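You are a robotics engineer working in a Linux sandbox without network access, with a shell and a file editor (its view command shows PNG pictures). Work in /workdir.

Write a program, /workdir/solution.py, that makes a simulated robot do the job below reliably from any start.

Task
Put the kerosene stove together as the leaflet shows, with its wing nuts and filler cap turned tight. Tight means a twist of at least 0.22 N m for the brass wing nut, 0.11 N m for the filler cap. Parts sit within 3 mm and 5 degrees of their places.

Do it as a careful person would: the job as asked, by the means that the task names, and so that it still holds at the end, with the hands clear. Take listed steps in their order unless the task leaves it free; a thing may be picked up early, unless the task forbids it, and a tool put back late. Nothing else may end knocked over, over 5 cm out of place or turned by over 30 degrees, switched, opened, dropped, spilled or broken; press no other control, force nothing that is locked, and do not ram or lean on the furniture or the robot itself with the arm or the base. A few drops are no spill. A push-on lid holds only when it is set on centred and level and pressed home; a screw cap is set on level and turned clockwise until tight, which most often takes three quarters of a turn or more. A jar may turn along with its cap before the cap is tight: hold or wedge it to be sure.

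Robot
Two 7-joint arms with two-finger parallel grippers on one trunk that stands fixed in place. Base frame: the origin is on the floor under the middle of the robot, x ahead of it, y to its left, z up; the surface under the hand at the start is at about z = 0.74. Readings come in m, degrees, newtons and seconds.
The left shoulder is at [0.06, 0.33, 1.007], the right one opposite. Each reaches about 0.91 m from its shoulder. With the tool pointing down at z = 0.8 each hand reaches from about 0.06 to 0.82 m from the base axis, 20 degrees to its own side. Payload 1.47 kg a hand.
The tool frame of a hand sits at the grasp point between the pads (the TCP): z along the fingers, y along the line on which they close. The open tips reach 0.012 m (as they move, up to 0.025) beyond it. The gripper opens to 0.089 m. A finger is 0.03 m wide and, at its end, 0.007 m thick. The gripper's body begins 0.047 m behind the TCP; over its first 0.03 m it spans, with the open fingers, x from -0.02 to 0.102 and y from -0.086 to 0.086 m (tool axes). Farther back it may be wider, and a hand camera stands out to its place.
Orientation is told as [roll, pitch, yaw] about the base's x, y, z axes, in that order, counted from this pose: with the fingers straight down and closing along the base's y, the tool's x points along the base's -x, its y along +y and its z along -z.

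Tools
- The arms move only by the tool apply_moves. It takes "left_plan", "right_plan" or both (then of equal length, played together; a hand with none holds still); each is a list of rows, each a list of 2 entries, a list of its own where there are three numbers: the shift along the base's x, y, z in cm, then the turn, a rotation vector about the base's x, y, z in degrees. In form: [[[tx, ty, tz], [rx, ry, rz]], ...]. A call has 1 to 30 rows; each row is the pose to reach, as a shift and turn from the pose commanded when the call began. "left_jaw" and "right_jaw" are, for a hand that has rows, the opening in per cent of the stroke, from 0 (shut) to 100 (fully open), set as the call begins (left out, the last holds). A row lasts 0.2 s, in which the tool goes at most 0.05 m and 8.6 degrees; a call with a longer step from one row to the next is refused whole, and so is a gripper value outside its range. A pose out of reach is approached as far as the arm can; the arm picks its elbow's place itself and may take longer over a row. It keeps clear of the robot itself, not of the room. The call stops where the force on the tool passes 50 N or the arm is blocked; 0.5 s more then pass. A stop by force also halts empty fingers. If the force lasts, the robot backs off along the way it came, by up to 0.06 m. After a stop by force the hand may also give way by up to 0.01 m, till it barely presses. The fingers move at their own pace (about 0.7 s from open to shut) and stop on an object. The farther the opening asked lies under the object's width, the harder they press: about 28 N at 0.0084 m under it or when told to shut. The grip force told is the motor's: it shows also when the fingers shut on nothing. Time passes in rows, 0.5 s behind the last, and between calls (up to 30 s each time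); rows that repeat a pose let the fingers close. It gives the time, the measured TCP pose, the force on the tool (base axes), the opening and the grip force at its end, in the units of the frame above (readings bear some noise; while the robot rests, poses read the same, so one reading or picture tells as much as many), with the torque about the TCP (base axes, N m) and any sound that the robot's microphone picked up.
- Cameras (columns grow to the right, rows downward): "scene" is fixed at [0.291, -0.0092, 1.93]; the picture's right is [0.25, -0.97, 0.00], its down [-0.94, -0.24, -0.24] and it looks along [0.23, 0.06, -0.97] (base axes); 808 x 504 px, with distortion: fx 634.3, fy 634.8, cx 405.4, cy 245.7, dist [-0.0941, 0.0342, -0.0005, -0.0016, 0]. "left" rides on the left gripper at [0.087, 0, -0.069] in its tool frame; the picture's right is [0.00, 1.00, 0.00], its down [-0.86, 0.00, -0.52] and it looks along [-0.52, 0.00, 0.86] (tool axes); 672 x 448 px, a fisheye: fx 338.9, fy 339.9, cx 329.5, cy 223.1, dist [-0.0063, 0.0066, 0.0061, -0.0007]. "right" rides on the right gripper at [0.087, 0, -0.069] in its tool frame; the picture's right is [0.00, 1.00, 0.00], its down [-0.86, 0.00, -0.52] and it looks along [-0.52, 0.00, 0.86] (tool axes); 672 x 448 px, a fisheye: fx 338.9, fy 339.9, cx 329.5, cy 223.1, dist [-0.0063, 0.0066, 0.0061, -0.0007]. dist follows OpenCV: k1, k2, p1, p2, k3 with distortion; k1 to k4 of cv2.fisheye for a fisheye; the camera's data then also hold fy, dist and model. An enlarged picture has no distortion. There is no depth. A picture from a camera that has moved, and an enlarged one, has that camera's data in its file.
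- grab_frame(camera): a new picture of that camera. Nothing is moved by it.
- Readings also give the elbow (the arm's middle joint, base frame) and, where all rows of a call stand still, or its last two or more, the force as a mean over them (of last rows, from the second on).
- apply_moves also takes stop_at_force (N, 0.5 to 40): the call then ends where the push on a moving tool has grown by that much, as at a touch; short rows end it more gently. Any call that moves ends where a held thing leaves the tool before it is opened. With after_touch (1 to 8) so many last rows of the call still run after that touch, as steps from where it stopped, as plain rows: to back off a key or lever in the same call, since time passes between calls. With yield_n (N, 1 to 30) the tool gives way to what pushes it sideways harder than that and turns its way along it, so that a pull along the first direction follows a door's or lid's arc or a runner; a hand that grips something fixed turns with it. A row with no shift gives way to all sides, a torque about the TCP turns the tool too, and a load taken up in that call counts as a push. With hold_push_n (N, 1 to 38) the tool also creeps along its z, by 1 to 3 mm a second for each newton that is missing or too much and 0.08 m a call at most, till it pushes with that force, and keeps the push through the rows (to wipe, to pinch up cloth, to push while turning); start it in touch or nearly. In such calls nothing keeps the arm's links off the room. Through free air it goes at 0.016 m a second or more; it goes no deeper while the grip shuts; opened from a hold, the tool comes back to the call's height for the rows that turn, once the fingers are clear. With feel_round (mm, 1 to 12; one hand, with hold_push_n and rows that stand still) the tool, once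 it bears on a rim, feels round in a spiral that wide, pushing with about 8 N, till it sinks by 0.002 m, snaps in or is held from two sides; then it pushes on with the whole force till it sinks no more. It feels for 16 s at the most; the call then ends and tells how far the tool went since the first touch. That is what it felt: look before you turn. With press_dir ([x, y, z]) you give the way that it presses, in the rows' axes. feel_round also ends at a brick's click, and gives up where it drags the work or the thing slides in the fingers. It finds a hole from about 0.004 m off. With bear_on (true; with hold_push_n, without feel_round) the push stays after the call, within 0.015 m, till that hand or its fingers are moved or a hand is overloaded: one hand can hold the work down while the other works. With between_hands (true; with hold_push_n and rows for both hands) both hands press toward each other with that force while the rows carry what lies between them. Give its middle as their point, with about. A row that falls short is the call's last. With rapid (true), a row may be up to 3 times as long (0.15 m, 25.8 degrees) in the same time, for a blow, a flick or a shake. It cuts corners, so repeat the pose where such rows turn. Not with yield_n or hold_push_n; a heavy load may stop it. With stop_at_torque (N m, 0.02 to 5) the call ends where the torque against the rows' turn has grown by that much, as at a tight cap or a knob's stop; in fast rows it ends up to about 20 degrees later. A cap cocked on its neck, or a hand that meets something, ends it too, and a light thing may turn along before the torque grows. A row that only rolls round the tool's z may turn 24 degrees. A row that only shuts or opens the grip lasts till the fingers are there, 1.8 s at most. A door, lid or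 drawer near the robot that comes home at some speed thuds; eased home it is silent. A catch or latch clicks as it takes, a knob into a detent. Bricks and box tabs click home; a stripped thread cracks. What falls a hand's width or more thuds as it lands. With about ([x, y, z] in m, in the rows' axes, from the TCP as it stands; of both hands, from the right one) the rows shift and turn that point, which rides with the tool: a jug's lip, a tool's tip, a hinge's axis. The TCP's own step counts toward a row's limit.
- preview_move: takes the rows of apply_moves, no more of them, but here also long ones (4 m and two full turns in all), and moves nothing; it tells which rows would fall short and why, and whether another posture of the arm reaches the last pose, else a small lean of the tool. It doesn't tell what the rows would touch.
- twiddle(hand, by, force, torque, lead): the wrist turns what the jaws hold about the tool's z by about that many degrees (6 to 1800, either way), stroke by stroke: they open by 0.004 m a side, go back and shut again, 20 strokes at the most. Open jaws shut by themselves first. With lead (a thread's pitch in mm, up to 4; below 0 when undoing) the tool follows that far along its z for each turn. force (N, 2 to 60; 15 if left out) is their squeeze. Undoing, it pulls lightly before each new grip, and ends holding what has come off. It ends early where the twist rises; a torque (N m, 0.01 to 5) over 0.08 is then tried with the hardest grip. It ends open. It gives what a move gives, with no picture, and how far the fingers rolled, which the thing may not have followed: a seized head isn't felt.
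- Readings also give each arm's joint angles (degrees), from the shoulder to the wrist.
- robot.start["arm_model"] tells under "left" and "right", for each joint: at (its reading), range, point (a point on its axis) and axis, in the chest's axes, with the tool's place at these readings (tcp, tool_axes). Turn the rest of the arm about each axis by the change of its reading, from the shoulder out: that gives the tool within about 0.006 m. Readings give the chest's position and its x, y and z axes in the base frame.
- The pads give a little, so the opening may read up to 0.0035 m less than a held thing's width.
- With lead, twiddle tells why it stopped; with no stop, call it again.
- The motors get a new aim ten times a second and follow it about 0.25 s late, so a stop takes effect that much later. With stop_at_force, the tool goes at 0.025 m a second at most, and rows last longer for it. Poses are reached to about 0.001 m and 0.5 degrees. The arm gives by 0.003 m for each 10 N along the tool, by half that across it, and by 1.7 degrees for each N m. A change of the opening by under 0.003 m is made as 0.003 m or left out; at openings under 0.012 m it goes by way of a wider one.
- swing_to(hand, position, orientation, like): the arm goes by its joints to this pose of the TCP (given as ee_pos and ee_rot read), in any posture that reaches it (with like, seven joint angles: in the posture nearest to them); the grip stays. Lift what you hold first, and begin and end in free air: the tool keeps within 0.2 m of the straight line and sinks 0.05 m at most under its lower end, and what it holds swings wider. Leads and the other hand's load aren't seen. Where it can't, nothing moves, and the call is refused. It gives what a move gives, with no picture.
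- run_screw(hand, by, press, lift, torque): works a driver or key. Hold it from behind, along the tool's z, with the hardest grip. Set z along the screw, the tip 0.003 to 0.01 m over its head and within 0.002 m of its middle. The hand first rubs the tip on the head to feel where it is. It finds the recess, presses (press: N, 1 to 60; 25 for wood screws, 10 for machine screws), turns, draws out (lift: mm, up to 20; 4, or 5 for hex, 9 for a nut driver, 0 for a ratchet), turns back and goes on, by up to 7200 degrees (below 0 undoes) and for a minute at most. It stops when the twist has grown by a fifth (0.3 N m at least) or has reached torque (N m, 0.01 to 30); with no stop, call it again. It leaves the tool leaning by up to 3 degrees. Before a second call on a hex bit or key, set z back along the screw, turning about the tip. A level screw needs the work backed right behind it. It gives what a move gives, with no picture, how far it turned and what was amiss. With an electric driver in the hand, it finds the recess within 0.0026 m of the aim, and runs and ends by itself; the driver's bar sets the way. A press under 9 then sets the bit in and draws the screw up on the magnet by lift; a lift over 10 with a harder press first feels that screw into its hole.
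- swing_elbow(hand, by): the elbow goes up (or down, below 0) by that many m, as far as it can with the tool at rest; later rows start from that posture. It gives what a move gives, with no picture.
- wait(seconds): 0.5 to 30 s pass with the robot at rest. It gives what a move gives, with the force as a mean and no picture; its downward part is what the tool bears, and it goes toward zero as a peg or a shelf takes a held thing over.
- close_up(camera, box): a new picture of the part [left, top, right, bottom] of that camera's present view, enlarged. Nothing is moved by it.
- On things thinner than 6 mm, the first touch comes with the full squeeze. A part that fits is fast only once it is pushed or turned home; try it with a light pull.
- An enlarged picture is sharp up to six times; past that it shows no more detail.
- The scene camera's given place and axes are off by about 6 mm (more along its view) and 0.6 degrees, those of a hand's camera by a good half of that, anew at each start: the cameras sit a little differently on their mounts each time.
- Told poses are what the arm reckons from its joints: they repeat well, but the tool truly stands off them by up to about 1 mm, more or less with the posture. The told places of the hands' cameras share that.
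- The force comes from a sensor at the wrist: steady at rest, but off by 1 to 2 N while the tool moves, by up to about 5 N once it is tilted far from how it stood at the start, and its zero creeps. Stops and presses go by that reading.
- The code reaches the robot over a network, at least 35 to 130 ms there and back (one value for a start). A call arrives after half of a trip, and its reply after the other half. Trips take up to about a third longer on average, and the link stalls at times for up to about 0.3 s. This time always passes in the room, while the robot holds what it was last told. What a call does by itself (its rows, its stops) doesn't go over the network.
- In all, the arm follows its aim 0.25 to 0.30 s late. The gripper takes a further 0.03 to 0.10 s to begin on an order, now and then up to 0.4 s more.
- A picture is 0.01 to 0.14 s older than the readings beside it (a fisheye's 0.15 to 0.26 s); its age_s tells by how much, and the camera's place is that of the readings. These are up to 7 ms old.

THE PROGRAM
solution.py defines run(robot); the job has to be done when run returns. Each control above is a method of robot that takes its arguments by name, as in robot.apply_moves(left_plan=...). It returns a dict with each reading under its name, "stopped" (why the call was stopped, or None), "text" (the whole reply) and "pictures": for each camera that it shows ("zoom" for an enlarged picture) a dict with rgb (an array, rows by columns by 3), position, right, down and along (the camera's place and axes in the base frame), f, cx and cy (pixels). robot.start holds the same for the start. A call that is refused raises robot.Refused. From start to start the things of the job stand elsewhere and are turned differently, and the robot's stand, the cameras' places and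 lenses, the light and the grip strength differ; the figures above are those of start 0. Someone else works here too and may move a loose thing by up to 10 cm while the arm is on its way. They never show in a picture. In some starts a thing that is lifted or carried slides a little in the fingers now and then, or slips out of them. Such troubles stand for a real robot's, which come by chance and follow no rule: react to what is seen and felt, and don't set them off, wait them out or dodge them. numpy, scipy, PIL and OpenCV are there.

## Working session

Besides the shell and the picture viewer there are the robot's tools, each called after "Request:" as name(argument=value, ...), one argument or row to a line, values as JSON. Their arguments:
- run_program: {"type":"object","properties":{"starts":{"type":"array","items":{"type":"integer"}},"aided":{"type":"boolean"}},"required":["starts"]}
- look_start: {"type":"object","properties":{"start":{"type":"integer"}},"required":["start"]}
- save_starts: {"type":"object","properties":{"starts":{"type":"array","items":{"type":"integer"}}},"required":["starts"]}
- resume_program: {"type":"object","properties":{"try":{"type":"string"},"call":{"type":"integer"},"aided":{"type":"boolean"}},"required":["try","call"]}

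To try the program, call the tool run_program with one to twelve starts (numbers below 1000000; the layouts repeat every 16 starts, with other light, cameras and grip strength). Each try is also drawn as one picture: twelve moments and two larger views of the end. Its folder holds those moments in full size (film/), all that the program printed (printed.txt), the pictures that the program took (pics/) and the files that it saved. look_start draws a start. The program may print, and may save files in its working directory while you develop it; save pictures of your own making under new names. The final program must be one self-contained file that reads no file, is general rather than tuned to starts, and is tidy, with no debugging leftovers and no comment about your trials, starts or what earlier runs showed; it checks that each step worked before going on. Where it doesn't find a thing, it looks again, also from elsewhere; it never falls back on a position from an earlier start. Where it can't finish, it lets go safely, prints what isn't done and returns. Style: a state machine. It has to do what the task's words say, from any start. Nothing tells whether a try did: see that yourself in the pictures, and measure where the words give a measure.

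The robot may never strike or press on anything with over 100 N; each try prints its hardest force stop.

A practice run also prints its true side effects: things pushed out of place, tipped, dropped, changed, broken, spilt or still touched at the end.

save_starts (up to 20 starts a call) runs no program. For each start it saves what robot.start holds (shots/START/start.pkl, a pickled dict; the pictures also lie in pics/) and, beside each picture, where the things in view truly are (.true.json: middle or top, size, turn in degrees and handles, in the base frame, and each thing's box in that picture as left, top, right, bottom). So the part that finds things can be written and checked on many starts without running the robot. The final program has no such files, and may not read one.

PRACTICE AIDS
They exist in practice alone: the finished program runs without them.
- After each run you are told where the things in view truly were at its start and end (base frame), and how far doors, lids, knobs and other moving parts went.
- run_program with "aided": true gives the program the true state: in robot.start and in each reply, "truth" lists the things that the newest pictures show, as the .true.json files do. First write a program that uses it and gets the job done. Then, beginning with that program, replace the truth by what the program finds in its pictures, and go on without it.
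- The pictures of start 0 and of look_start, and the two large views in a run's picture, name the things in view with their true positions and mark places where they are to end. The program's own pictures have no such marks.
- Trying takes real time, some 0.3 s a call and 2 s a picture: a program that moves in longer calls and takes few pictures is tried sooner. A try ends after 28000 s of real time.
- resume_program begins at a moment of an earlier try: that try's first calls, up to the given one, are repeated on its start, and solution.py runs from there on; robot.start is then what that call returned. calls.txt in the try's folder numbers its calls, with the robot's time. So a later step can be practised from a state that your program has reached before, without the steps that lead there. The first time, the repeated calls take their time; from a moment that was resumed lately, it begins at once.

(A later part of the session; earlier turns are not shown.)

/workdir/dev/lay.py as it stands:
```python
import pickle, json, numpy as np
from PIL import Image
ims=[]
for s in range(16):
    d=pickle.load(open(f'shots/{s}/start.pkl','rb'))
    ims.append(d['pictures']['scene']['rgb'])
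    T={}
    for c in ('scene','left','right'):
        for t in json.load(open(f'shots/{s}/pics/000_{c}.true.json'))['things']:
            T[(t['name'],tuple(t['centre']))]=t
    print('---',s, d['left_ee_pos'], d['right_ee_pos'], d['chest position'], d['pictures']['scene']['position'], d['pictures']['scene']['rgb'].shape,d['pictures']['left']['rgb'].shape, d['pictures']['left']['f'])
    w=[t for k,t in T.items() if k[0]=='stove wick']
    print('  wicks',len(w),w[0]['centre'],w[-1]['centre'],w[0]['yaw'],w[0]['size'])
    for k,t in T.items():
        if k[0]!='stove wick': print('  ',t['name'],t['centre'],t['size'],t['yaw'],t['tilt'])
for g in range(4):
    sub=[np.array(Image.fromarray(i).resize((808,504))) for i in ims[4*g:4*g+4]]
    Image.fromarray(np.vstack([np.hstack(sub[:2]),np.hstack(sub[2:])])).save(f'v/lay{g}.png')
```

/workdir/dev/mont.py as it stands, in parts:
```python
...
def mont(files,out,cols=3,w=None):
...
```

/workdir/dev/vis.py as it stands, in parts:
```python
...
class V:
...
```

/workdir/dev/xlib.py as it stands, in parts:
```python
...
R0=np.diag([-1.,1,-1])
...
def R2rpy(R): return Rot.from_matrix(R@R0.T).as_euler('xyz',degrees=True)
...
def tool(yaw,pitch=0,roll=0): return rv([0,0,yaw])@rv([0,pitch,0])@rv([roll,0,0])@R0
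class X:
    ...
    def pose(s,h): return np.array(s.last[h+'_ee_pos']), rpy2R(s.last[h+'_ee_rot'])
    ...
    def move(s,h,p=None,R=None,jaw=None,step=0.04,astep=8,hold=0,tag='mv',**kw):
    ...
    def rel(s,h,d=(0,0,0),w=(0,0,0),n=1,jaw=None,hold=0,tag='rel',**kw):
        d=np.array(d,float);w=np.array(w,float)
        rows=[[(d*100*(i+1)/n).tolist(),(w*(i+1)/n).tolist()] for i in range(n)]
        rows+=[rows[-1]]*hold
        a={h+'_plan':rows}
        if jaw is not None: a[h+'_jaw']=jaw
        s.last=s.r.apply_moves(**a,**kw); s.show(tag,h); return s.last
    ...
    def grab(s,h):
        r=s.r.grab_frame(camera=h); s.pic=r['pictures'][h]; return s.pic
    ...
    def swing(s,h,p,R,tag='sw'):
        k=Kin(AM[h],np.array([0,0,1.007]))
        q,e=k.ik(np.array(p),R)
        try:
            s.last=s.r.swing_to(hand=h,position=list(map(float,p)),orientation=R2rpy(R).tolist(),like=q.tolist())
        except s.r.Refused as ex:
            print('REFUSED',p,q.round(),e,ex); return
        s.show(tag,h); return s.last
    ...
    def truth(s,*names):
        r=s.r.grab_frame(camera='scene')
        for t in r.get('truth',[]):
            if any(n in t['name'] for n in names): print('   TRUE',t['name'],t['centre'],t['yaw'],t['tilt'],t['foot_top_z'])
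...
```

```bash
cd /workdir; python dev/lay.py
```

```text
--- 0 [0.3932, 0.3612, 1.0424] [0.3908, 0.033, 1.1056] [0.0001, 0.0001, 1.007] [ 0.291  -0.0092  1.93  ] (504, 808, 3) (448, 672, 3) 338.9
  wicks 6 [0.374, 0.5, 0.778] [0.366, 0.34, 0.778] -93.0 [0.008, 0.008, 0.06]
   stove tank [0.564, 0.18, 0.845] [0.228, 0.228, 0.211] -74.0 0
   fuel dipstick [0.347, 0.596, 0.746] [0.015, 0.015, 0.051] -128.0 83
   narrow flame sleeve [0.434, -0.197, 0.774] [0.052, 0.051, 0.068] -118.0 0
   flame spreader [0.531, -0.257, 0.754] [0.056, 0.056, 0.028] 176.0 0
   wide flame sleeve [0.505, -0.381, 0.779] [0.092, 0.091, 0.078] 106.0 0
   stove chimney [0.384, -0.048, 0.782] [0.12, 0.12, 0.084] -88.0 0
   stove top plate [0.565, 0.492, 0.746] [0.242, 0.238, 0.012] 102.0 0
   pan ring [0.605, -0.1, 0.76] [0.186, 0.196, 0.041] -84.0 0
   brass wing nut [0.392, 0.222, 0.749] [0.034, 0.015, 0.018] -74.0 0
   brass wing nut [0.366, 0.089, 0.749] [0.034, 0.015, 0.018] -141.0 0
--- 1 [0.4164, 0.2025, 1.0643] [0.4266, -0.1794, 1.0378] [0.0, 0.0, 1.007] [0.2516 0.0029 1.9026] (504, 808, 3) (448, 672, 3) 338.9
  wicks 6 [0.299, 0.357, 0.778] [0.3, 0.197, 0.778] -89.0 [0.008, 0.008, 0.06]
   stove tank [0.411, 0.009, 0.845] [0.228, 0.228, 0.211] -88.0 0
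   fuel dipstick [0.233, 0.414, 0.746] [0.015, 0.015, 0.051] -82.0 83
   narrow flame sleeve [0.406, -0.406, 0.774] [0.052, 0.051, 0.068] 67.0 0
   flame spreader [0.501, -0.43, 0.754] [0.056, 0.056, 0.028] 51.0 0
   wide flame sleeve [0.284, -0.437, 0.779] [0.092, 0.091, 0.078] -92.0 0
   stove chimney [0.301, -0.273, 0.782] [0.12, 0.12, 0.084] -112.0 0
   stove top plate [0.553, 0.31, 0.746] [0.242, 0.238, 0.012] -166.0 0
   pan ring [0.518, -0.229, 0.76] [0.186, 0.196, 0.041] -84.0 0
   brass wing nut [0.301, 0.428, 0.749] [0.034, 0.015, 0.018] -2.0 0
   brass wing nut [0.243, 0.109, 0.749] [0.034, 0.015, 0.018] -87.0 0
--- 2 [0.4373, 0.282, 1.0214] [0.3708, -0.1257, 1.0759] [0.0002, -0.0, 1.007] [ 0.2874 -0.0424  1.9327] (504, 808, 3) (448, 672, 3) 338.9
  wicks 6 [0.441, 0.343, 0.778] [0.444, 0.183, 0.778] -89.0 [0.008, 0.008, 0.06]
   stove tank [0.638, 0.077, 0.845] [0.228, 0.228, 0.211] 178.0 0
   fuel dipstick [0.36, 0.344, 0.745] [0.015, 0.015, 0.051] 79.0 78
   narrow flame sleeve [0.561, -0.472, 0.774] [0.052, 0.051, 0.068] 175.0 0
   flame spreader [0.66, -0.419, 0.754] [0.056, 0.056, 0.028] 173.0 0
   wide flame sleeve [0.469, -0.335, 0.779] [0.092, 0.091, 0.078] 19.0 0
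   stove chimney [0.42, -0.188, 0.782] [0.12, 0.12, 0.084] 166.0 0
   stove top plate [0.71, 0.405, 0.746] [0.242, 0.238, 0.012] -116.0 0
   pan ring [0.651, -0.25, 0.76] [0.186, 0.196, 0.041] 6.0 0
   brass wing nut [0.409, 0.017, 0.749] [0.034, 0.015, 0.018] 39.0 0
   brass wing nut [0.483, 0.007, 0.749] [0.034, 0.015, 0.018] -67.0 0
--- 3 [0.2758, 0.6674, 1.082] [0.3896, -0.0402, 1.0988] [0.0, 0.0, 1.007] [ 0.4505 -0.1277  1.9801] (504, 808, 3) (448, 672, 3) 338.9
  wicks 6 [0.571, 0.518, 0.778] [0.6, 0.361, 0.778] -80.0 [0.008, 0.008, 0.06]
   stove tank [0.725, 0.15, 0.845] [0.228, 0.228, 0.211] -90.0 0
   fuel dipstick [0.707, 0.34, 0.746] [0.015, 0.015, 0.051] -172.0 83
   narrow flame sleeve [0.627, -0.341, 0.774] [0.052, 0.051, 0.068] 107.0 0
   flame spreader [0.779, -0.343, 0.754] [0.056, 0.056, 0.028] 126.0 0
   wide flame sleeve [0.614, -0.222, 0.779] [0.092, 0.091, 0.078] 15.0 0
   stove chimney [0.607, -0.066, 0.782] [0.12, 0.12, 0.084] -82.0 0
   stove top plate [0.787, 0.519, 0.746] [0.242, 0.238, 0.012] -178.0 0
   pan ring [0.814, -0.116, 0.76] [0.186, 0.196, 0.041] -94.0 0
   brass wing nut [0.84, 0.329, 0.749] [0.034, 0.015, 0.018] -114.0 0
   brass wing nut [0.558, 0.276, 0.749] [0.034, 0.015, 0.018] -144.0 0
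--- 4 [0.4641, 0.3551, 1.0657] [0.388, -0.0533, 1.0636] [-0.0, -0.0001, 1.0068] [-0.0594  0.2244  2.1432] (504, 808, 3) (448, 672, 3) 338.9
  wicks 6 [0.341, 0.406, 0.778] [0.346, 0.246, 0.778] -88.0 [0.008, 0.008, 0.06]
   stove tank [0.498, 0.05, 0.845] [0.228, 0.228, 0.211] -94.0 0
   fuel dipstick [0.312, 0.467, 0.746] [0.015, 0.015, 0.051] 71.0 83
   narrow flame sleeve [0.463, -0.431, 0.774] [0.052, 0.051, 0.068] 41.0 0
   flame spreader [0.551, -0.403, 0.754] [0.056, 0.056, 0.028] 112.0 0
   wide flame sleeve [0.342, -0.399, 0.779] [0.092, 0.091, 0.078] 42.0 0
   stove chimney [0.335, -0.161, 0.782] [0.12, 0.12, 0.084] -95.0 0
   stove top plate [0.583, 0.352, 0.746] [0.242, 0.238, 0.012] -77.0 0
   pan ring [0.552, -0.216, 0.76] [0.186, 0.196, 0.041] -95.0 0
   brass wing nut [0.409, 0.457, 0.749] [0.034, 0.015, 0.018] -62.0 0
   brass wing nut [0.33, 0.099, 0.749] [0.034, 0.015, 0.018] 156.0 0
--- 5 [0.3827, 0.2611, 1.1178] [0.4844, -0.0859, 1.0793] [-0.0002, -0.0001, 1.0071] [ 0.2884 -0.3128  1.8457] (504, 808, 3) (448, 672, 3) 338.9
  wicks 6 [0.335, 0.479, 0.778] [0.358, 0.321, 0.778] -82.0 [0.008, 0.008, 0.06]
   stove tank [0.482, 0.057, 0.845] [0.228, 0.228, 0.211] -90.0 0
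   fuel dipstick [0.325, 0.311, 0.746] [0.015, 0.015, 0.051] -170.0 83
   narrow flame sleeve [0.438, -0.412, 0.774] [0.052, 0.051, 0.068] -22.0 0
   flame spreader [0.543, -0.424, 0.754] [0.056, 0.056, 0.028] 110.0 0
   wide flame sleeve [0.324, -0.384, 0.779] [0.092, 0.091, 0.078] -16.0 0
   stove chimney [0.342, -0.165, 0.782] [0.12, 0.12, 0.084] -92.0 0
   stove top plate [0.552, 0.33, 0.746] [0.242, 0.238, 0.012] 93.0 0
   pan ring [0.548, -0.227, 0.76] [0.186, 0.196, 0.041] -102.0 0
   brass wing nut [0.283, 0.192, 0.749] [0.034, 0.015, 0.018] -19.0 0
   brass wing nut [0.318, -0.029, 0.749] [0.034, 0.015, 0.018] 110.0 0
--- 6 [0.3961, 0.3576, 1.0466] [0.3852, -0.0718, 1.1059] [-0.0001, 0.0001, 1.0069] [ 0.058  -0.1131  2.2398] (504, 808, 3) (448, 672, 3) 338.9
  wicks 6 [0.426, 0.47, 0.778] [0.413, 0.311, 0.778] -94.0 [0.008, 0.008, 0.06]
   stove tank [0.59, 0.129, 0.845] [0.228, 0.228, 0.211] -90.0 0
   fuel dipstick [0.455, 0.435, 0.746] [0.015, 0.015, 0.051] 164.0 83
   narrow flame sleeve [0.543, -0.365, 0.774] [0.052, 0.051, 0.068] -111.0 0
   flame spreader [0.698, -0.393, 0.754] [0.056, 0.056, 0.028] -163.0 0
   wide flame sleeve [0.465, -0.256, 0.779] [0.092, 0.091, 0.078] -78.0 0
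   stove chimney [0.432, -0.109, 0.782] [0.12, 0.12, 0.084] -85.0 0
   stove top plate [0.66, 0.447, 0.746] [0.242, 0.238, 0.012] -114.0 0
   pan ring [0.656, -0.182, 0.76] [0.186, 0.196, 0.041] -101.0 0
   brass wing nut [0.41, 0.198, 0.749] [0.034, 0.015, 0.018] -52.0 0
   brass wing nut [0.39, 0.122, 0.749] [0.034, 0.015, 0.018] 37.0 0
--- 7 [0.3897, 0.2488, 1.0932] [0.4288, -0.1746, 1.0635] [0.0001, -0.0, 1.0069] [ 0.2166 -0.1976  1.8704] (504, 808, 3) (448, 672, 3) 338.9
  wicks 6 [0.503, 0.401, 0.778] [0.499, 0.241, 0.778] -91.0 [0.008, 0.008, 0.06]
   stove tank [0.625, 0.05, 0.845] [0.228, 0.228, 0.211] -90.0 0
   fuel dipstick [0.424, 0.472, 0.746] [0.015, 0.015, 0.051] -138.0 83
   narrow flame sleeve [0.773, -0.458, 0.774] [0.052, 0.051, 0.068] 50.0 0
   flame spreader [0.593, -0.445, 0.754] [0.056, 0.056, 0.028] -96.0 0
   wide flame sleeve [0.515, -0.323, 0.779] [0.092, 0.091, 0.078] 160.0 0
   stove chimney [0.503, -0.15, 0.782] [0.12, 0.12, 0.084] -90.0 0
   stove top plate [0.698, 0.352, 0.746] [0.242, 0.238, 0.012] 163.0 0
   pan ring [0.705, -0.215, 0.76] [0.186, 0.196, 0.041] -80.0 0
   brass wing nut [0.428, 0.177, 0.749] [0.034, 0.015, 0.018] 95.0 0
   brass wing nut [0.473, 0.127, 0.749] [0.034, 0.015, 0.018] -39.0 0
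--- 8 [0.4204, 0.1942, 1.0343] [0.3698, -0.1299, 1.1147] [0.0, 0.0001, 1.007] [-1.0122  1.7354  1.3453] (504, 808, 3) (448, 672, 3) 338.9
  wicks 6 [0.376, 0.421, 0.778] [0.4, 0.263, 0.778] -81.0 [0.008, 0.008, 0.06]
   stove tank [0.505, 0.014, 0.845] [0.228, 0.228, 0.211] -89.0 0
   fuel dipstick [0.332, 0.453, 0.746] [0.015, 0.015, 0.051] 117.0 83
   narrow flame sleeve [0.397, -0.494, 0.774] [0.052, 0.051, 0.068] -129.0 0
   flame spreader [0.617, -0.436, 0.754] [0.056, 0.056, 0.028] -27.0 0
   wide flame sleeve [0.408, -0.353, 0.779] [0.092, 0.091, 0.078] -80.0 0
   stove chimney [0.385, -0.186, 0.782] [0.12, 0.12, 0.084] -89.0 0
   stove top plate [0.618, 0.37, 0.746] [0.242, 0.238, 0.012] -119.0 0
   pan ring [0.594, -0.24, 0.76] [0.186, 0.196, 0.041] -98.0 0
   brass wing nut [0.342, -0.086, 0.749] [0.034, 0.015, 0.018] -64.0 0
   brass wing nut [0.314, 0.25, 0.749] [0.034, 0.015, 0.018] 94.0 0
--- 9 [0.2325, 0.6915, 1.0561] [0.4608, -0.0405, 1.0249] [0.0002, -0.0001, 1.007] [-1.5864  1.9396  1.9196] (504, 808, 3) (448, 672, 3) 338.9
  wicks 6 [0.406, 0.577, 0.778] [0.416, 0.417, 0.778] -86.0 [0.008, 0.008, 0.06]
   stove tank [0.575, 0.2, 0.845] [0.228, 0.228, 0.211] -90.0 0
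   fuel dipstick [0.477, 0.528, 0.746] [0.015, 0.015, 0.051] 81.0 83
   narrow flame sleeve [0.517, -0.271, 0.774] [0.052, 0.051, 0.068] 130.0 0
   flame spreader [0.645, -0.268, 0.754] [0.056, 0.056, 0.028] 37.0 0
   wide flame sleeve [0.398, -0.212, 0.779] [0.092, 0.091, 0.078] 161.0 0
   stove chimney [0.457, -0.006, 0.782] [0.12, 0.12, 0.084] -85.0 0
   stove top plate [0.68, 0.489, 0.746] [0.242, 0.238, 0.012] -25.0 0
   pan ring [0.65, -0.073, 0.76] [0.186, 0.196, 0.041] -80.0 0
   brass wing nut [0.419, 0.255, 0.749] [0.034, 0.015, 0.018] 142.0 0
   brass wing nut [0.498, -0.202, 0.749] [0.034, 0.015, 0.018] 154.0 0
--- 10 [0.3994, 0.3545, 1.057] [0.4612, -0.0331, 1.0132] [-0.0001, -0.0, 1.007] [ 0.2912 -0.0637  1.8861] (504, 808, 3) (448, 672, 3) 338.9
  wicks 6 [0.361, 0.513, 0.778] [0.374, 0.353, 0.778] -85.0 [0.008, 0.008, 0.06]
   stove tank [0.564, 0.117, 0.845] [0.228, 0.228, 0.211] -97.0 0
   fuel dipstick [0.318, -0.029, 0.746] [0.015, 0.015, 0.051] -74.0 82
   narrow flame sleeve [0.593, -0.286, 0.774] [0.052, 0.051, 0.068] 74.0 0
   flame spreader [0.447, -0.374, 0.754] [0.056, 0.056, 0.028] 18.0 0
   wide flame sleeve [0.386, -0.228, 0.779] [0.092, 0.091, 0.078] 103.0 0
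   stove chimney [0.408, -0.094, 0.782] [0.12, 0.12, 0.084] -178.0 0
   stove top plate [0.595, 0.439, 0.746] [0.242, 0.238, 0.012] 95.0 0
   pan ring [0.602, -0.127, 0.76] [0.186, 0.196, 0.041] -85.0 0
   brass wing nut [0.36, 0.247, 0.749] [0.034, 0.015, 0.018] -164.0 0
   brass wing nut [0.356, 0.197, 0.749] [0.034, 0.015, 0.018] -23.0 0
--- 11 [0.4629, 0.3351, 1.0173] [0.3909, -0.033, 1.0619] [-0.0, 0.0, 1.007] [0.4684 0.4331 1.8308] (504, 808, 3) (448, 672, 3) 338.9
  wicks 6 [0.561, 0.54, 0.778] [0.55, 0.381, 0.778] -94.0 [0.008, 0.008, 0.06]
   stove tank [0.714, 0.162, 0.845] [0.228, 0.228, 0.211] -89.0 0
   fuel dipstick [0.513, 0.387, 0.746] [0.015, 0.015, 0.051] -9.0 83
   narrow flame sleeve [0.635, -0.354, 0.774] [0.052, 0.051, 0.068] -13.0 0
   flame spreader [0.773, -0.327, 0.754] [0.056, 0.056, 0.028] -127.0 0
   wide flame sleeve [0.589, -0.206, 0.779] [0.092, 0.091, 0.078] -80.0 0
   stove chimney [0.619, -0.06, 0.782] [0.12, 0.12, 0.084] -93.0 0
   stove top plate [0.755, 0.42, 0.746] [0.242, 0.238, 0.012] -90.0 0
   pan ring [0.814, -0.156, 0.76] [0.186, 0.196, 0.041] -93.0 0
   brass wing nut [0.682, 0.583, 0.749] [0.034, 0.015, 0.018] -80.0 0
   brass wing nut [0.559, 0.249, 0.749] [0.034, 0.015, 0.018] 36.0 0
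--- 12 [0.4212, 0.4409, 1.07] [0.461, 0.0405, 1.0391] [-0.0, 0.0, 1.007] [ 0.222  -0.0181  1.8908] (504, 808, 3) (448, 672, 3) 338.9
  wicks 6 [0.373, 0.568, 0.778] [0.375, 0.408, 0.778] -89.0 [0.008, 0.008, 0.06]
   stove tank [0.544, 0.228, 0.845] [0.228, 0.228, 0.211] -83.0 0
   fuel dipstick [0.37, 0.65, 0.746] [0.015, 0.015, 0.051] 61.0 83
   narrow flame sleeve [0.487, -0.241, 0.774] [0.052, 0.051, 0.068] -174.0 0
   flame spreader [0.673, -0.234, 0.754] [0.056, 0.056, 0.028] 25.0 0
   wide flame sleeve [0.392, -0.136, 0.779] [0.092, 0.091, 0.078] -112.0 0
   stove chimney [0.386, 0.014, 0.782] [0.12, 0.12, 0.084] -97.0 0
   stove top plate [0.581, 0.501, 0.746] [0.242, 0.238, 0.012] 93.0 0
   pan ring [0.6, -0.036, 0.76] [0.186, 0.196, 0.041] 102.0 0
   brass wing nut [0.387, 0.212, 0.749] [0.034, 0.015, 0.018] -109.0 0
   brass wing nut [0.429, 0.556, 0.749] [0.034, 0.015, 0.018] -87.0 0
--- 13 [0.3566, 0.1636, 1.112] [0.3668, -0.1369, 1.1107] [-0.0, -0.0001, 1.007] [ 0.3676 -0.2228  1.8979] (504, 808, 3) (448, 672, 3) 338.9
  wicks 6 [0.442, 0.409, 0.778] [0.428, 0.25, 0.778] -95.0 [0.008, 0.008, 0.06]
   stove tank [0.575, 0.05, 0.845] [0.228, 0.228, 0.211] -90.0 0
   fuel dipstick [0.375, 0.341, 0.746] [0.015, 0.015, 0.051] -1.0 83
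   narrow flame sleeve [0.61, -0.355, 0.774] [0.052, 0.051, 0.068] -68.0 0
   flame spreader [0.635, -0.485, 0.754] [0.056, 0.056, 0.028] 152.0 0
   wide flame sleeve [0.429, -0.325, 0.779] [0.092, 0.091, 0.078] -57.0 0
   stove chimney [0.455, -0.149, 0.782] [0.12, 0.12, 0.084] -95.0 0
   stove top plate [0.626, 0.346, 0.746] [0.242, 0.238, 0.012] -98.0 0
   pan ring [0.665, -0.177, 0.76] [0.186, 0.196, 0.041] -88.0 0
   brass wing nut [0.427, 0.153, 0.749] [0.034, 0.015, 0.018] 93.0 0
   brass wing nut [0.426, 0.11, 0.749] [0.034, 0.015, 0.018] 170.0 0
--- 14 [0.3411, 0.3703, 1.1173] [0.5201, -0.0389, 1.0351] [0.0001, -0.0001, 1.007] [ 0.3048 -0.1013  1.8825] (504, 808, 3) (448, 672, 3) 338.9
  wicks 6 [0.411, 0.544, 0.778] [0.403, 0.384, 0.778] -93.0 [0.008, 0.008, 0.06]
   stove tank [0.653, 0.205, 0.845] [0.228, 0.228, 0.211] -92.0 0
   fuel dipstick [0.387, 0.653, 0.746] [0.015, 0.015, 0.051] -76.0 83
   narrow flame sleeve [0.557, -0.304, 0.774] [0.052, 0.051, 0.068] -110.0 0
   flame spreader [0.669, -0.261, 0.754] [0.056, 0.056, 0.028] 165.0 0
   wide flame sleeve [0.48, -0.134, 0.779] [0.092, 0.091, 0.078] 87.0 0
   stove chimney [0.434, 0.031, 0.782] [0.12, 0.12, 0.084] -94.0 0
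   stove top plate [0.606, 0.599, 0.746] [0.242, 0.238, 0.012] 174.0 0
   pan ring [0.651, -0.026, 0.76] [0.186, 0.196, 0.041] -93.0 0
   brass wing nut [0.697, 0.365, 0.749] [0.034, 0.015, 0.018] 173.0 0
   brass wing nut [0.451, 0.18, 0.749] [0.034, 0.015, 0.018] 140.0 0
--- 15 [0.3775, 0.2673, 1.1073] [0.3831, -0.0803, 1.1173] [0.0001, 0.0, 1.0071] [ 0.2369 -0.0493  1.9004] (504, 808, 3) (448, 672, 3) 338.9
  wicks 6 [0.376, 0.454, 0.778] [0.374, 0.294, 0.778] -90.0 [0.008, 0.008, 0.06]
   stove tank [0.555, 0.099, 0.845] [0.228, 0.228, 0.211] -94.0 0
   fuel dipstick [0.318, 0.053, 0.746] [0.015, 0.015, 0.051] -107.0 82
   narrow flame sleeve [0.542, -0.413, 0.774] [0.052, 0.051, 0.068] 172.0 0
   flame spreader [0.427, -0.222, 0.754] [0.056, 0.056, 0.028] 98.0 0
   wide flame sleeve [0.42, -0.348, 0.779] [0.092, 0.091, 0.078] -128.0 0
   stove chimney [0.403, -0.1, 0.782] [0.12, 0.12, 0.084] -90.0 0
   stove top plate [0.579, 0.406, 0.746] [0.242, 0.238, 0.012] -68.0 0
   pan ring [0.594, -0.149, 0.76] [0.186, 0.196, 0.041] -92.0 0
   brass wing nut [0.36, 0.182, 0.749] [0.034, 0.015, 0.018] -176.0 0
   brass wing nut [0.312, 0.343, 0.749] [0.034, 0.015, 0.018] 98.0 0
```

View /workdir/start0/pics/000_scene.png

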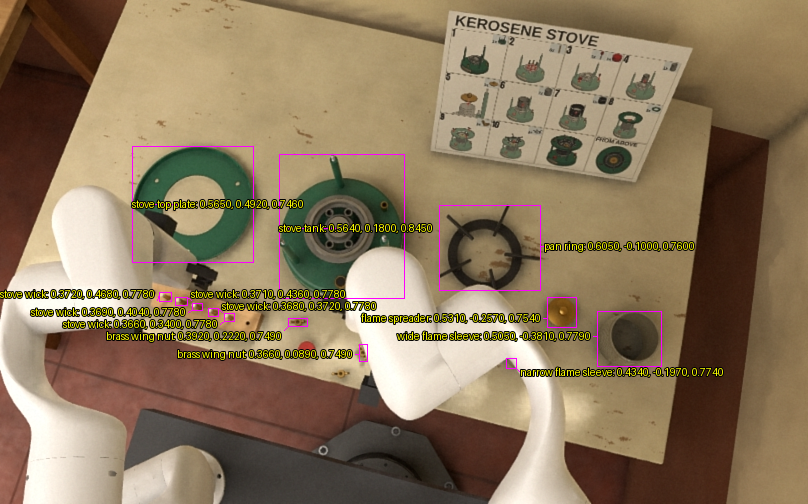

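View /workdir/runs/002_start0/z_l6.png

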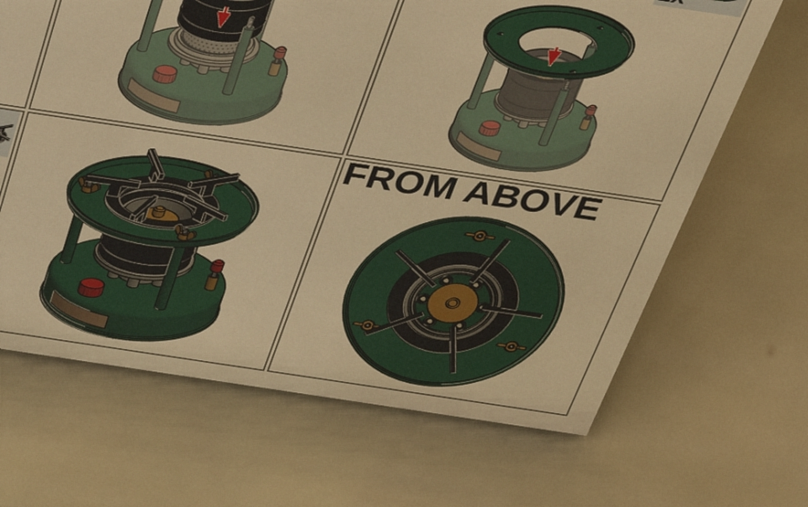

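```bash
cd /workdir; cat dev/e7.py | head -40; cat > dev/e8.py <<'EOF'
def run(robot):
    x=X(robot); h='left'
    x.swing('right',[0.25,-0.55,1.1],tool(130))
    x.swing(h,[0.5,0.4,1.0],tool(180))
    tgt=np.array([0.5,0.4,1.0]); rng=np.random.default_rng(0)
    def err(): return ((x.pose(h)[0]-tgt)*1000).round(1), np.round(R2rpy(tool(180).T@x.pose(h)[1]@R0),1) if 0 else np.round(Rot.from_matrix(x.pose(h)[1]@tool(180).T).as_rotvec(degrees=True),2)
    print('after swing',err())
    for k in range(4):
        for j in range(4):
            x.move(h,tgt,tool(180),tag='#'); print('  corr',err(),x.last['time'])
        for j in range(3):
            tgt=tgt+[0,0,-0.005]; x.rel(h,[0,0,-0.005],tag='#'); print('  down',err())
        tgt=tgt+[0,0,-0.02]; x.rel(h,[0,0,-0.02],tag='#',stop_at_force=4); print('  down20',err(),x.last['time'])
        x.last=robot.wait(seconds=1); print('  wait',err())
        d=rng.uniform(-0.05,0.05,3)+[0,0,0.035]; tgt=tgt+d; x.rel(h,d,n=3,tag='#'); print('big',err())
    # plate rim pinch
    c=np.array([0.565,0.492]); az=np.radians(-90)
    g=c+0.119*np.array([np.cos(az),np.sin(az)])
    x.move(h,[*g,0.86],tool(180),jaw=25,hold=3)
    x.move(h,[*g,0.775],tool(180),hold=1)
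    x.rel(h,[0,0,-0.015],n=5,stop_at_force=4)
    x.rel(h,[0,0,0.001],hold=1)
    x.rel(h,jaw=0,hold=3)
    for k in range(6):
        x.rel(h,[0,0,0.01],hold=2)
    x.truth('plate')
    x.grab(h)
EOF
cat dev/xlib.py dev/kin.py dev/e8.py > solution.py
```

```text
def run(robot):
    x=X(robot); h='left'
    x.show=lambda *a:0
    def shots(h,name,T,size,views):
        for k,(yaw,tilt,dist) in enumerate(views):
            R=tool(yaw,31.2-tilt); p=np.array(T)-dist*(R@np.array([-0.5175,0,0.8557]))-R@CAMP
            if x.swing(h,[p[0],p[1],max(p[2],1.03)],R) is None: continue
            x.move(h,p,R,hold=2); x.zoom(h,T,size,f'{name}{k}')
            x.move(h,[p[0],p[1],max(p[2],1.03)])
    x.swing('right',[0.3,-0.55,1.1],tool(-150))
    shots(h,'plate',[0.565,0.492,0.746],0.13,[(-180,5,0.33),(-100,40,0.33),(-30,55,0.35)])
    shots(h,'nut',[0.319,0.118,0.749],0.025,[(-70,5,0.2),(-270,68,0.2)])
    x.swing(h,[0.3,0.45,1.1],tool(-90))
    h='right'
    x.swing(h,[0.5,-0.2,1.1],tool(-90))
    T=np.array([0.564,0.18,0.84])
    shots(h,'tank',T,0.08,[(-320,45,0.36),(-280,45,0.36),(-240,60,0.36)])
    shots(h,'ring',[0.605,-0.1,0.76],0.11,[(-180,2,0.3),(-270,45,0.3),(-265,72,0.4),(-20,55,0.35)])
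    shots(h,'spreader',[0.531,-0.257,0.754],0.035,[(-150,5,0.25),(-225,60,0.2),(-225,76,0.22)])
    shots(h,'narrow',[0.434,-0.197,0.774],0.045,[(-200,5,0.25),(-200,50,0.25)])
    shots(h,'wide',[0.505,-0.381,0.779],0.07,[(-200,5,0.25),(-200,50,0.25)])
    shots(h,'chim',[0.384,-0.048,0.782],0.085,[(-200,5,0.3),(-270,50,0.3)])
```

Request:
run_program(
  starts=[0],
  aided=true,
)

```text
start 0: the program ran to its end; ended at 65 s after 55 calls; force stops 0; side effects: stove plate is still touched; picture: runs/013_start0/film.png
truly, at the start (base frame, m): stove tank middle [0.564, 0.18, 0.845], turned -74.0 degrees; stove wick middle [0.374, 0.5, 0.778], turned -93.0 degrees; stove wick middle [0.372, 0.468, 0.778], turned -93.0 degrees; stove wick middle [0.371, 0.436, 0.778], turned -93.0 degrees; stove wick middle [0.369, 0.404, 0.778], turned -93.0 degrees; stove wick middle [0.368, 0.372, 0.778], turned -93.0 degrees; stove wick middle [0.366, 0.34, 0.778], turned -93.0 degrees; fuel dipstick middle [0.347, 0.596, 0.746], turned -128.0 degrees; narrow flame sleeve middle [0.434, -0.197, 0.774], turned -118.0 degrees; flame spreader middle [0.531, -0.257, 0.754], turned 176.0 degrees; wide flame sleeve middle [0.505, -0.381, 0.779], turned 106.0 degrees; stove chimney middle [0.384, -0.048, 0.782], turned -88.0 degrees; stove top plate middle [0.565, 0.492, 0.746], turned 102.0 degrees; pan ring middle [0.605, -0.1, 0.76], turned -84.0 degrees; brass wing nut middle [0.392, 0.222, 0.749], turned -74.0 degrees; brass wing nut middle [0.366, 0.089, 0.749], turned -141.0 degrees
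truly, at the end (base frame, m): stove tank middle [0.564, 0.18, 0.845], turned -74.0 degrees; stove wick middle [0.374, 0.5, 0.778], turned -93.0 degrees; stove wick middle [0.372, 0.468, 0.778], turned -93.0 degrees; stove wick middle [0.371, 0.436, 0.778], turned -93.0 degrees; stove wick middle [0.369, 0.404, 0.778], turned -93.0 degrees; stove wick middle [0.368, 0.372, 0.778], turned -93.0 degrees; stove wick middle [0.366, 0.34, 0.778], turned -93.0 degrees; fuel dipstick middle [0.347, 0.596, 0.746], turned -128.0 degrees; narrow flame sleeve middle [0.434, -0.197, 0.774], turned -118.0 degrees; flame spreader middle [0.531, -0.257, 0.754], turned 176.0 degrees; wide flame sleeve middle [0.505, -0.381, 0.779], turned 106.0 degrees; stove chimney middle [0.384, -0.048, 0.782], turned -88.0 degrees; stove top plate middle [0.568, 0.487, 0.775], turned 100.0 degrees; pan ring middle [0.605, -0.1, 0.76], turned -84.0 degrees; brass wing nut middle [0.392, 0.222, 0.749], turned -74.0 degrees; brass wing nut middle [0.366, 0.089, 0.749], turned -141.0 degrees
1. ,  0. ]), array([0. , 0. , 0.1])) 31.8
  down (array([-0. ,  0.9,  0.4]), array([0. , 0. , 0.1]))
  down (array([-0. ,  0.7,  0.5]), array([-0. ,  0.1,  0.1]))
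  down (array([0.2, 0.8, 0.1]), array([0. , 0. , 0.1]))
  down20 (array([-0.6,  0.6,  0.1]), array([0. , 0. , 0.1])) 35.8
  wait (array([-0.5,  0.6,  0.4]), array([0. , 0. , 0.1]))
big (array([0.1, 0.6, 0.8]), array([-0.1, -0. ,  0.1]))
  corr (array([-0.4, -0.5, -0.2]), array([0. , 0. , 0.1])) 39.5
  corr (array([ 0.3,  0.8, -0.1]), array([0. , 0. , 0.1])) 40.4
  corr (array([-0.5, -0.7, -0.1]), array([ 0. ,  0. , -0.4])) 41.2
  corr (array([ 0.4,  0.7, -0.2]), array([0. , 0. , 0.1])) 42.1
  down (array([0.5, 0.7, 0.3]), array([0. , 0. , 0.1]))
  down (array([ 0.6,  0.8, -0.2]), array([0. , 0. , 0.1]))
  down (array([-0. ,  0.5,  0.1]), array([0. , 0. , 0.1]))
  down20 (array([-0.1,  0.4, -0.1]), array([-0.1,  0.1,  0.1])) 46.1
  wait (array([-0. ,  0.4,  0.1]), array([0. , 0. , 0.1]))
big (array([ 0.1,  0.8, -0. ]), array([-0.1,  0.1,  0.2]))
mv t 51.1 [0.5649, 0.3723, 0.8596] [-0.2, 0.2, 179.9] F [0.0, 0.1, -0.3] T [-0.01, 0.02, 0.0] w 0.0221 0.1 q7 -4.7  
mv t 52.7 [0.5653, 0.3731, 0.7749] [-0.1, -0.1, 179.9] F [-0.3, 0.4, 0.2] T [-0.05, -0.05, 0.0] w 0.0221 0.0 q7 -4.8  
rel t 54.3 [0.5653, 0.3731, 0.768] [-0.2, -0.2, 179.9] F [-0.4, -0.2, 0.2] T [0.01, -0.04, 0.0] w 0.0221 0.0 q7 -4.8 stopped in row 5 (left hand): the force on the tool changed by as much as was asked; the c 
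rel t 55.4 [0.5652, 0.3734, 0.7692] [-0.1, -0.1, 179.9] F [-0.3, 0.1, -0.5] T [-0.01, -0.04, 0.01] w 0.0221 0.1 q7 -4.8  
rel t 57.1 [0.5651, 0.3736, 0.7692] [-0.4, -0.2, -179.9] F [-0.3, 0.8, -0.3] T [0.16, 0.04, 0.07] w 0.0032 25.5 q7 -4.3  
rel t 58.3 [0.5647, 0.3736, 0.7793] [-0.1, -0.1, 179.9] F [0.1, 0.5, -1.1] T [0.18, 0.06, -0.01] w 0.0029 25.3 q7 -4.8  
rel t 59.6 [0.5652, 0.3728, 0.789] [-0.1, -0.1, -180.0] F [0.0, -0.2, -0.9] T [0.16, 0.05, 0.03] w 0.0026 25.1 q7 -4.7  
rel t 60.9 [0.565, 0.3731, 0.7987] [-0.1, -0.1, 180.0] F [-0.1, 0.8, -1.0] T [0.13, 0.03, 0.01] w 0.0026 24.3 q7 -4.8  
rel t 62.1 [0.5647, 0.373, 0.8086] [0.0, -0.1, 180.0] F [0.1, 0.4, -1.4] T [0.07, 0.07, 0.01] w 0.0019 24.7 q7 -4.9  
rel t 63.4 [0.5652, 0.3734, 0.8192] [0.1, -0.1, 180.0] F [-0.1, 0.2, -1.5] T [0.03, 0.01, 0.01] w 0.0019 25.0 q7 -5.1  
rel t 64.6 [0.5647, 0.3733, 0.8286] [0.1, -0.1, 179.9] F [0.2, 0.4, -1.6] T [-0.05, 0.04, -0.03] w 0.0019 25.0 q7 -5.2  
   TRUE stove top plate [0.568, 0.487, 0.776] 100.0 15 [0.734, 0.817]
```

```bash
cd /workdir; head -42 runs/013_start0/printed.txt; ls runs/013_start0/pics
```

```text
sw t 3.5 [0.2496, -0.5503, 1.1003] [0.0, -0.2, 129.7] F [-0.1, 0.0, 0.1] T [0.01, -0.02, 0.0] w 0.089 0.2 q7 1.1  
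sw t 7.6 [0.5005, 0.4003, 1.0004] [0.0, 0.0, -179.9] F [-0.1, 0.1, 0.1] T [-0.02, -0.03, 0.0] w 0.089 0.0 q7 -9.5  
after swing (array([0.5, 0.3, 0.4]), array([0. , 0. , 0.1]))
  corr (array([-0.7, -0.1,  0.2]), array([0. , 0. , 0.2])) 8.5
  corr (array([ 0.4,  0.2, -0.9]), array([ 0. ,  0. , -0.3])) 9.3
  corr (array([-0.6, -0.1,  0.3]), array([0. , 0. , 0.2])) 10.2
  corr (array([ 0.8, -0.8, -0.1]), array([ 0. ,  0. , -0.4])) 11.0
  down (array([ 0.6, -0.7, -0.4]), array([-0.1,  0.1, -0.3]))
  down (array([ 0.9, -0.6, -0.2]), array([ 0. ,  0. , -0.3]))
  down (array([ 0.8, -0.8,  0.4]), array([ 0. ,  0. , -0.3]))
  down20 (array([ 0. , -0.7, -0.4]), array([-0.1,  0.1, -0.3])) 15.1
  wait (array([ 0.1, -0.7, -0.1]), array([ 0. ,  0. , -0.3]))
big (array([ 0.3, -0.8, -0.3]), array([ 0. ,  0.1, -0.3]))
  corr (array([-0.1,  0.4, -0.2]), array([0. , 0. , 0.2])) 18.8
  corr (array([-0.1,  0.2, -0.2]), array([0. , 0. , 0.1])) 19.7
  corr (array([0. , 0.1, 1.1]), array([ 0. ,  0. , -0.3])) 20.5
  corr (array([-0.1,  0.1, -0.1]), array([0. , 0. , 0.1])) 21.4
  down (array([ 0.3,  0.3, -0.4]), array([0. , 0. , 0.1]))
  down (array([ 0.3, -0.1, -0.8]), array([0. , 0. , 0.1]))
  down (array([ 0.4,  0.3, -0.5]), array([0. , 0. , 0.1]))
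  down20 (array([0. , 0.1, 0. ]), array([-0. ,  0.1,  0.1])) 25.4
  wait (array([0. , 0.1, 0.1]), array([0. , 0. , 0.1]))
big (array([ 0.1, -0.1, -0.5]), array([-0.1, -0.1,  0.2]))
  corr (array([ 0.1, -0.2, -0.1]), array([0. , 0. , 0.1])) 29.2
  corr (array([ 0.2, -0.2, -0.1]), array([ 0. ,  0. , -0.4])) 30.0
  corr (array([ 0.2, -0.2, -0.1]), array([0. , 0. , 0.2])) 30.9
  corr (array([-0.1,  1. ,  0. ]), array([0. , 0. , 0.1])) 31.8
  down (array([-0. ,  0.9,  0.4]), array([0. , 0. , 0.1]))
  down (array([-0. ,  0.7,  0.5]), array([-0. ,  0.1,  0.1]))
  down (array([0.2, 0.8, 0.1]), array([0. , 0. , 0.1]))
  down20 (array([-0.6,  0.6,  0.1]), array([0. , 0. , 0.1])) 35.8
  wait (array([-0.5,  0.6,  0.4]), array([0. , 0. , 0.1]))
big (array([0.1, 0.6, 0.8]), array([-0.1, -0. ,  0.1]))
  corr (array([-0.4, -0.5, -0.2]), array([0. , 0. , 0.1])) 39.5
  corr (array([ 0.3,  0.8, -0.1]), array([0. , 0. , 0.1])) 40.4
  corr (array([-0.5, -0.7, -0.1]), array([ 0. ,  0. , -0.4])) 41.2
  corr (array([ 0.4,  0.7, -0.2]), array([0. , 0. , 0.1])) 42.1
  down (array([0.5, 0.7, 0.3]), array([0. , 0. , 0.1]))
  down (array([ 0.6,  0.8, -0.2]), array([0. , 0. , 0.1]))
  down (array([-0. ,  0.5,  0.1]), array([0. , 0. , 0.1]))
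  down20 (array([-0.1,  0.4, -0.1]), array([-0.1,  0.1,  0.1])) 46.1
  wait (array([-0. ,  0.4,  0.1]), array([0. , 0. , 0.1]))
000_left.json
000_left.png
000_right.json
000_right.png
000_scene.json
000_scene.png
066_scene.json
066_scene.png
067_left.json
067_left.png
```

View /workdir/runs/013_start0/film.png

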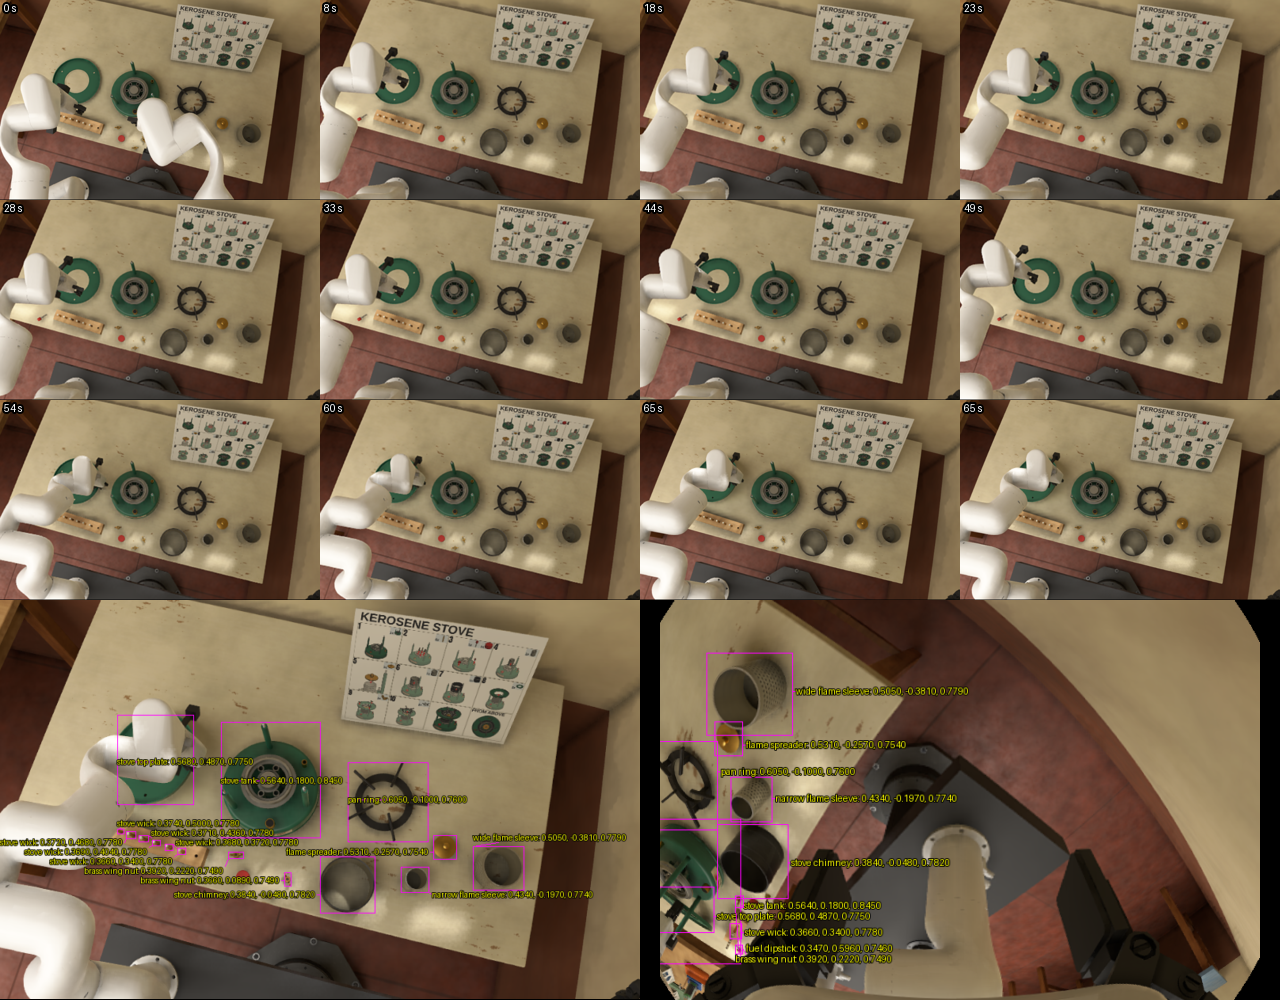

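```bash
cd /workdir; ls runs/005_start0/*.pkl runs/012_start0/*.pkl | xargs -n1 basename | tr '\n' ' '; cat > dev/gv.py <<'EOF'
import sys; sys.path.insert(0,'dev')
from vis import *; from mont import mont
import glob
R0=np.diag([-1.,1,-1])
ims=[]
for f in sorted(glob.glob('runs/005_start0/g[sf]*.pkl')):
    v=V(f); st=v.p['state']
    print(f,st['left_width'],st['right_width'],st['left_ee_pos'],st['left_ee_rot'],st['right_ee_pos'],st['right_ee_rot'],v.c)
    ims.append(v.rgb)
mont(ims,'v/a.png',3,450)
EOF
python dev/gv.py; python - <<'EOF'
import pickle
d=pickle.load(open('/workdir/shots/0/start.pkl','rb'))
print({k:v for k,v in d['pictures']['left'].items() if k!='rgb'}); print(d.keys())
EOF
```

```text
gf0.pkl gf100.pkl gf40.pkl gs0.pkl gs100.pkl gs40.pkl tn0.pkl tn1.pkl tn2.pkl tn3.pkl tn4.pkl tn5.pkl tn6.pkl tn7.pkl tw0.pkl tw1.pkl tw2.pkl tw3.pkl tw4.pkl tw5.pkl tw6.pkl tw7.pkl chim0.pkl chim1.pkl dip0.pkl dip1.pkl narrow0.pkl narrow1.pkl nut0.pkl nut1.pkl plate0.pkl plate1.pkl plate2.pkl ring0.pkl ring1.pkl ring2.pkl ring3.pkl spreader0.pkl spreader1.pkl tank0.pkl tank1.pkl wide0.pkl wide1.pkl runs/005_start0/gf0.pkl 0.0 0.089 [0.4501, 0.1001, 1.0499] [-0.1, 0.1, -89.9] [0.4501, -0.1351, 1.2007] [0.1, -48.8, 90.0] [ 0.45   -0.2446  1.1808]
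runs/005_start0/gf100.pkl 0.089 0.089 [0.4501, 0.1001, 1.0499] [-0.1, 0.1, -89.9] [0.4501, -0.1351, 1.2007] [0.1, -48.8, 90.0] [ 0.45   -0.2446  1.1808]
runs/005_start0/gf40.pkl 0.0358 0.089 [0.4501, 0.1001, 1.0499] [-0.1, 0.1, -89.9] [0.4501, -0.1351, 1.2007] [0.1, -48.8, 90.0] [ 0.45   -0.2446  1.1808]
runs/005_start0/gs0.pkl 0.0 0.089 [0.4501, 0.1003, 1.0499] [-0.1, 0.0, -180.0] [0.4501, -0.1351, 1.2007] [0.1, -48.8, 90.0] [ 0.45   -0.2446  1.1808]
runs/005_start0/gs100.pkl 0.089 0.089 [0.4501, 0.1003, 1.0499] [-0.1, 0.0, -180.0] [0.4501, -0.1351, 1.2007] [0.1, -48.8, 90.0] [ 0.45   -0.2446  1.1808]
runs/005_start0/gs40.pkl 0.0358 0.089 [0.4501, 0.1003, 1.0499] [-0.1, 0.0, -180.0] [0.4501, -0.1351, 1.2007] [0.1, -48.8, 90.0] [ 0.45   -0.2446  1.1808]
{'position': array([0.3066, 0.3611, 1.1125]), 'right': array([-8.e-04,  1.e+00,  1.e-04]), 'down': array([8.557e-01, 5.000e-04, 5.175e-01]), 'along': array([ 5.175e-01,  6.000e-04, -8.557e-01]), 'f': 338.9, 'cx': 329.5, 'cy': 223.1, 'fy': 339.9, 'dist': array([-0.0063,  0.0066,  0.0061, -0.0007]), 'model': 'fisheye', 'age_s': 0.221}
dict_keys(['stopped', 'text', 'time', 'left_ee_pos', 'left_ee_rot', 'left_ft_force', 'left_wrist_torque', 'left_width', 'left_grip_force', 'left_joint angles', 'left_elbow', 'right_ee_pos', 'right_ee_rot', 'right_ft_force', 'right_wrist_torque', 'right_width', 'right_grip_force', 'right_joint angles', 'right_elbow', 'chest position', 'chest axes', 'pictures', 'arm_model'])
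```

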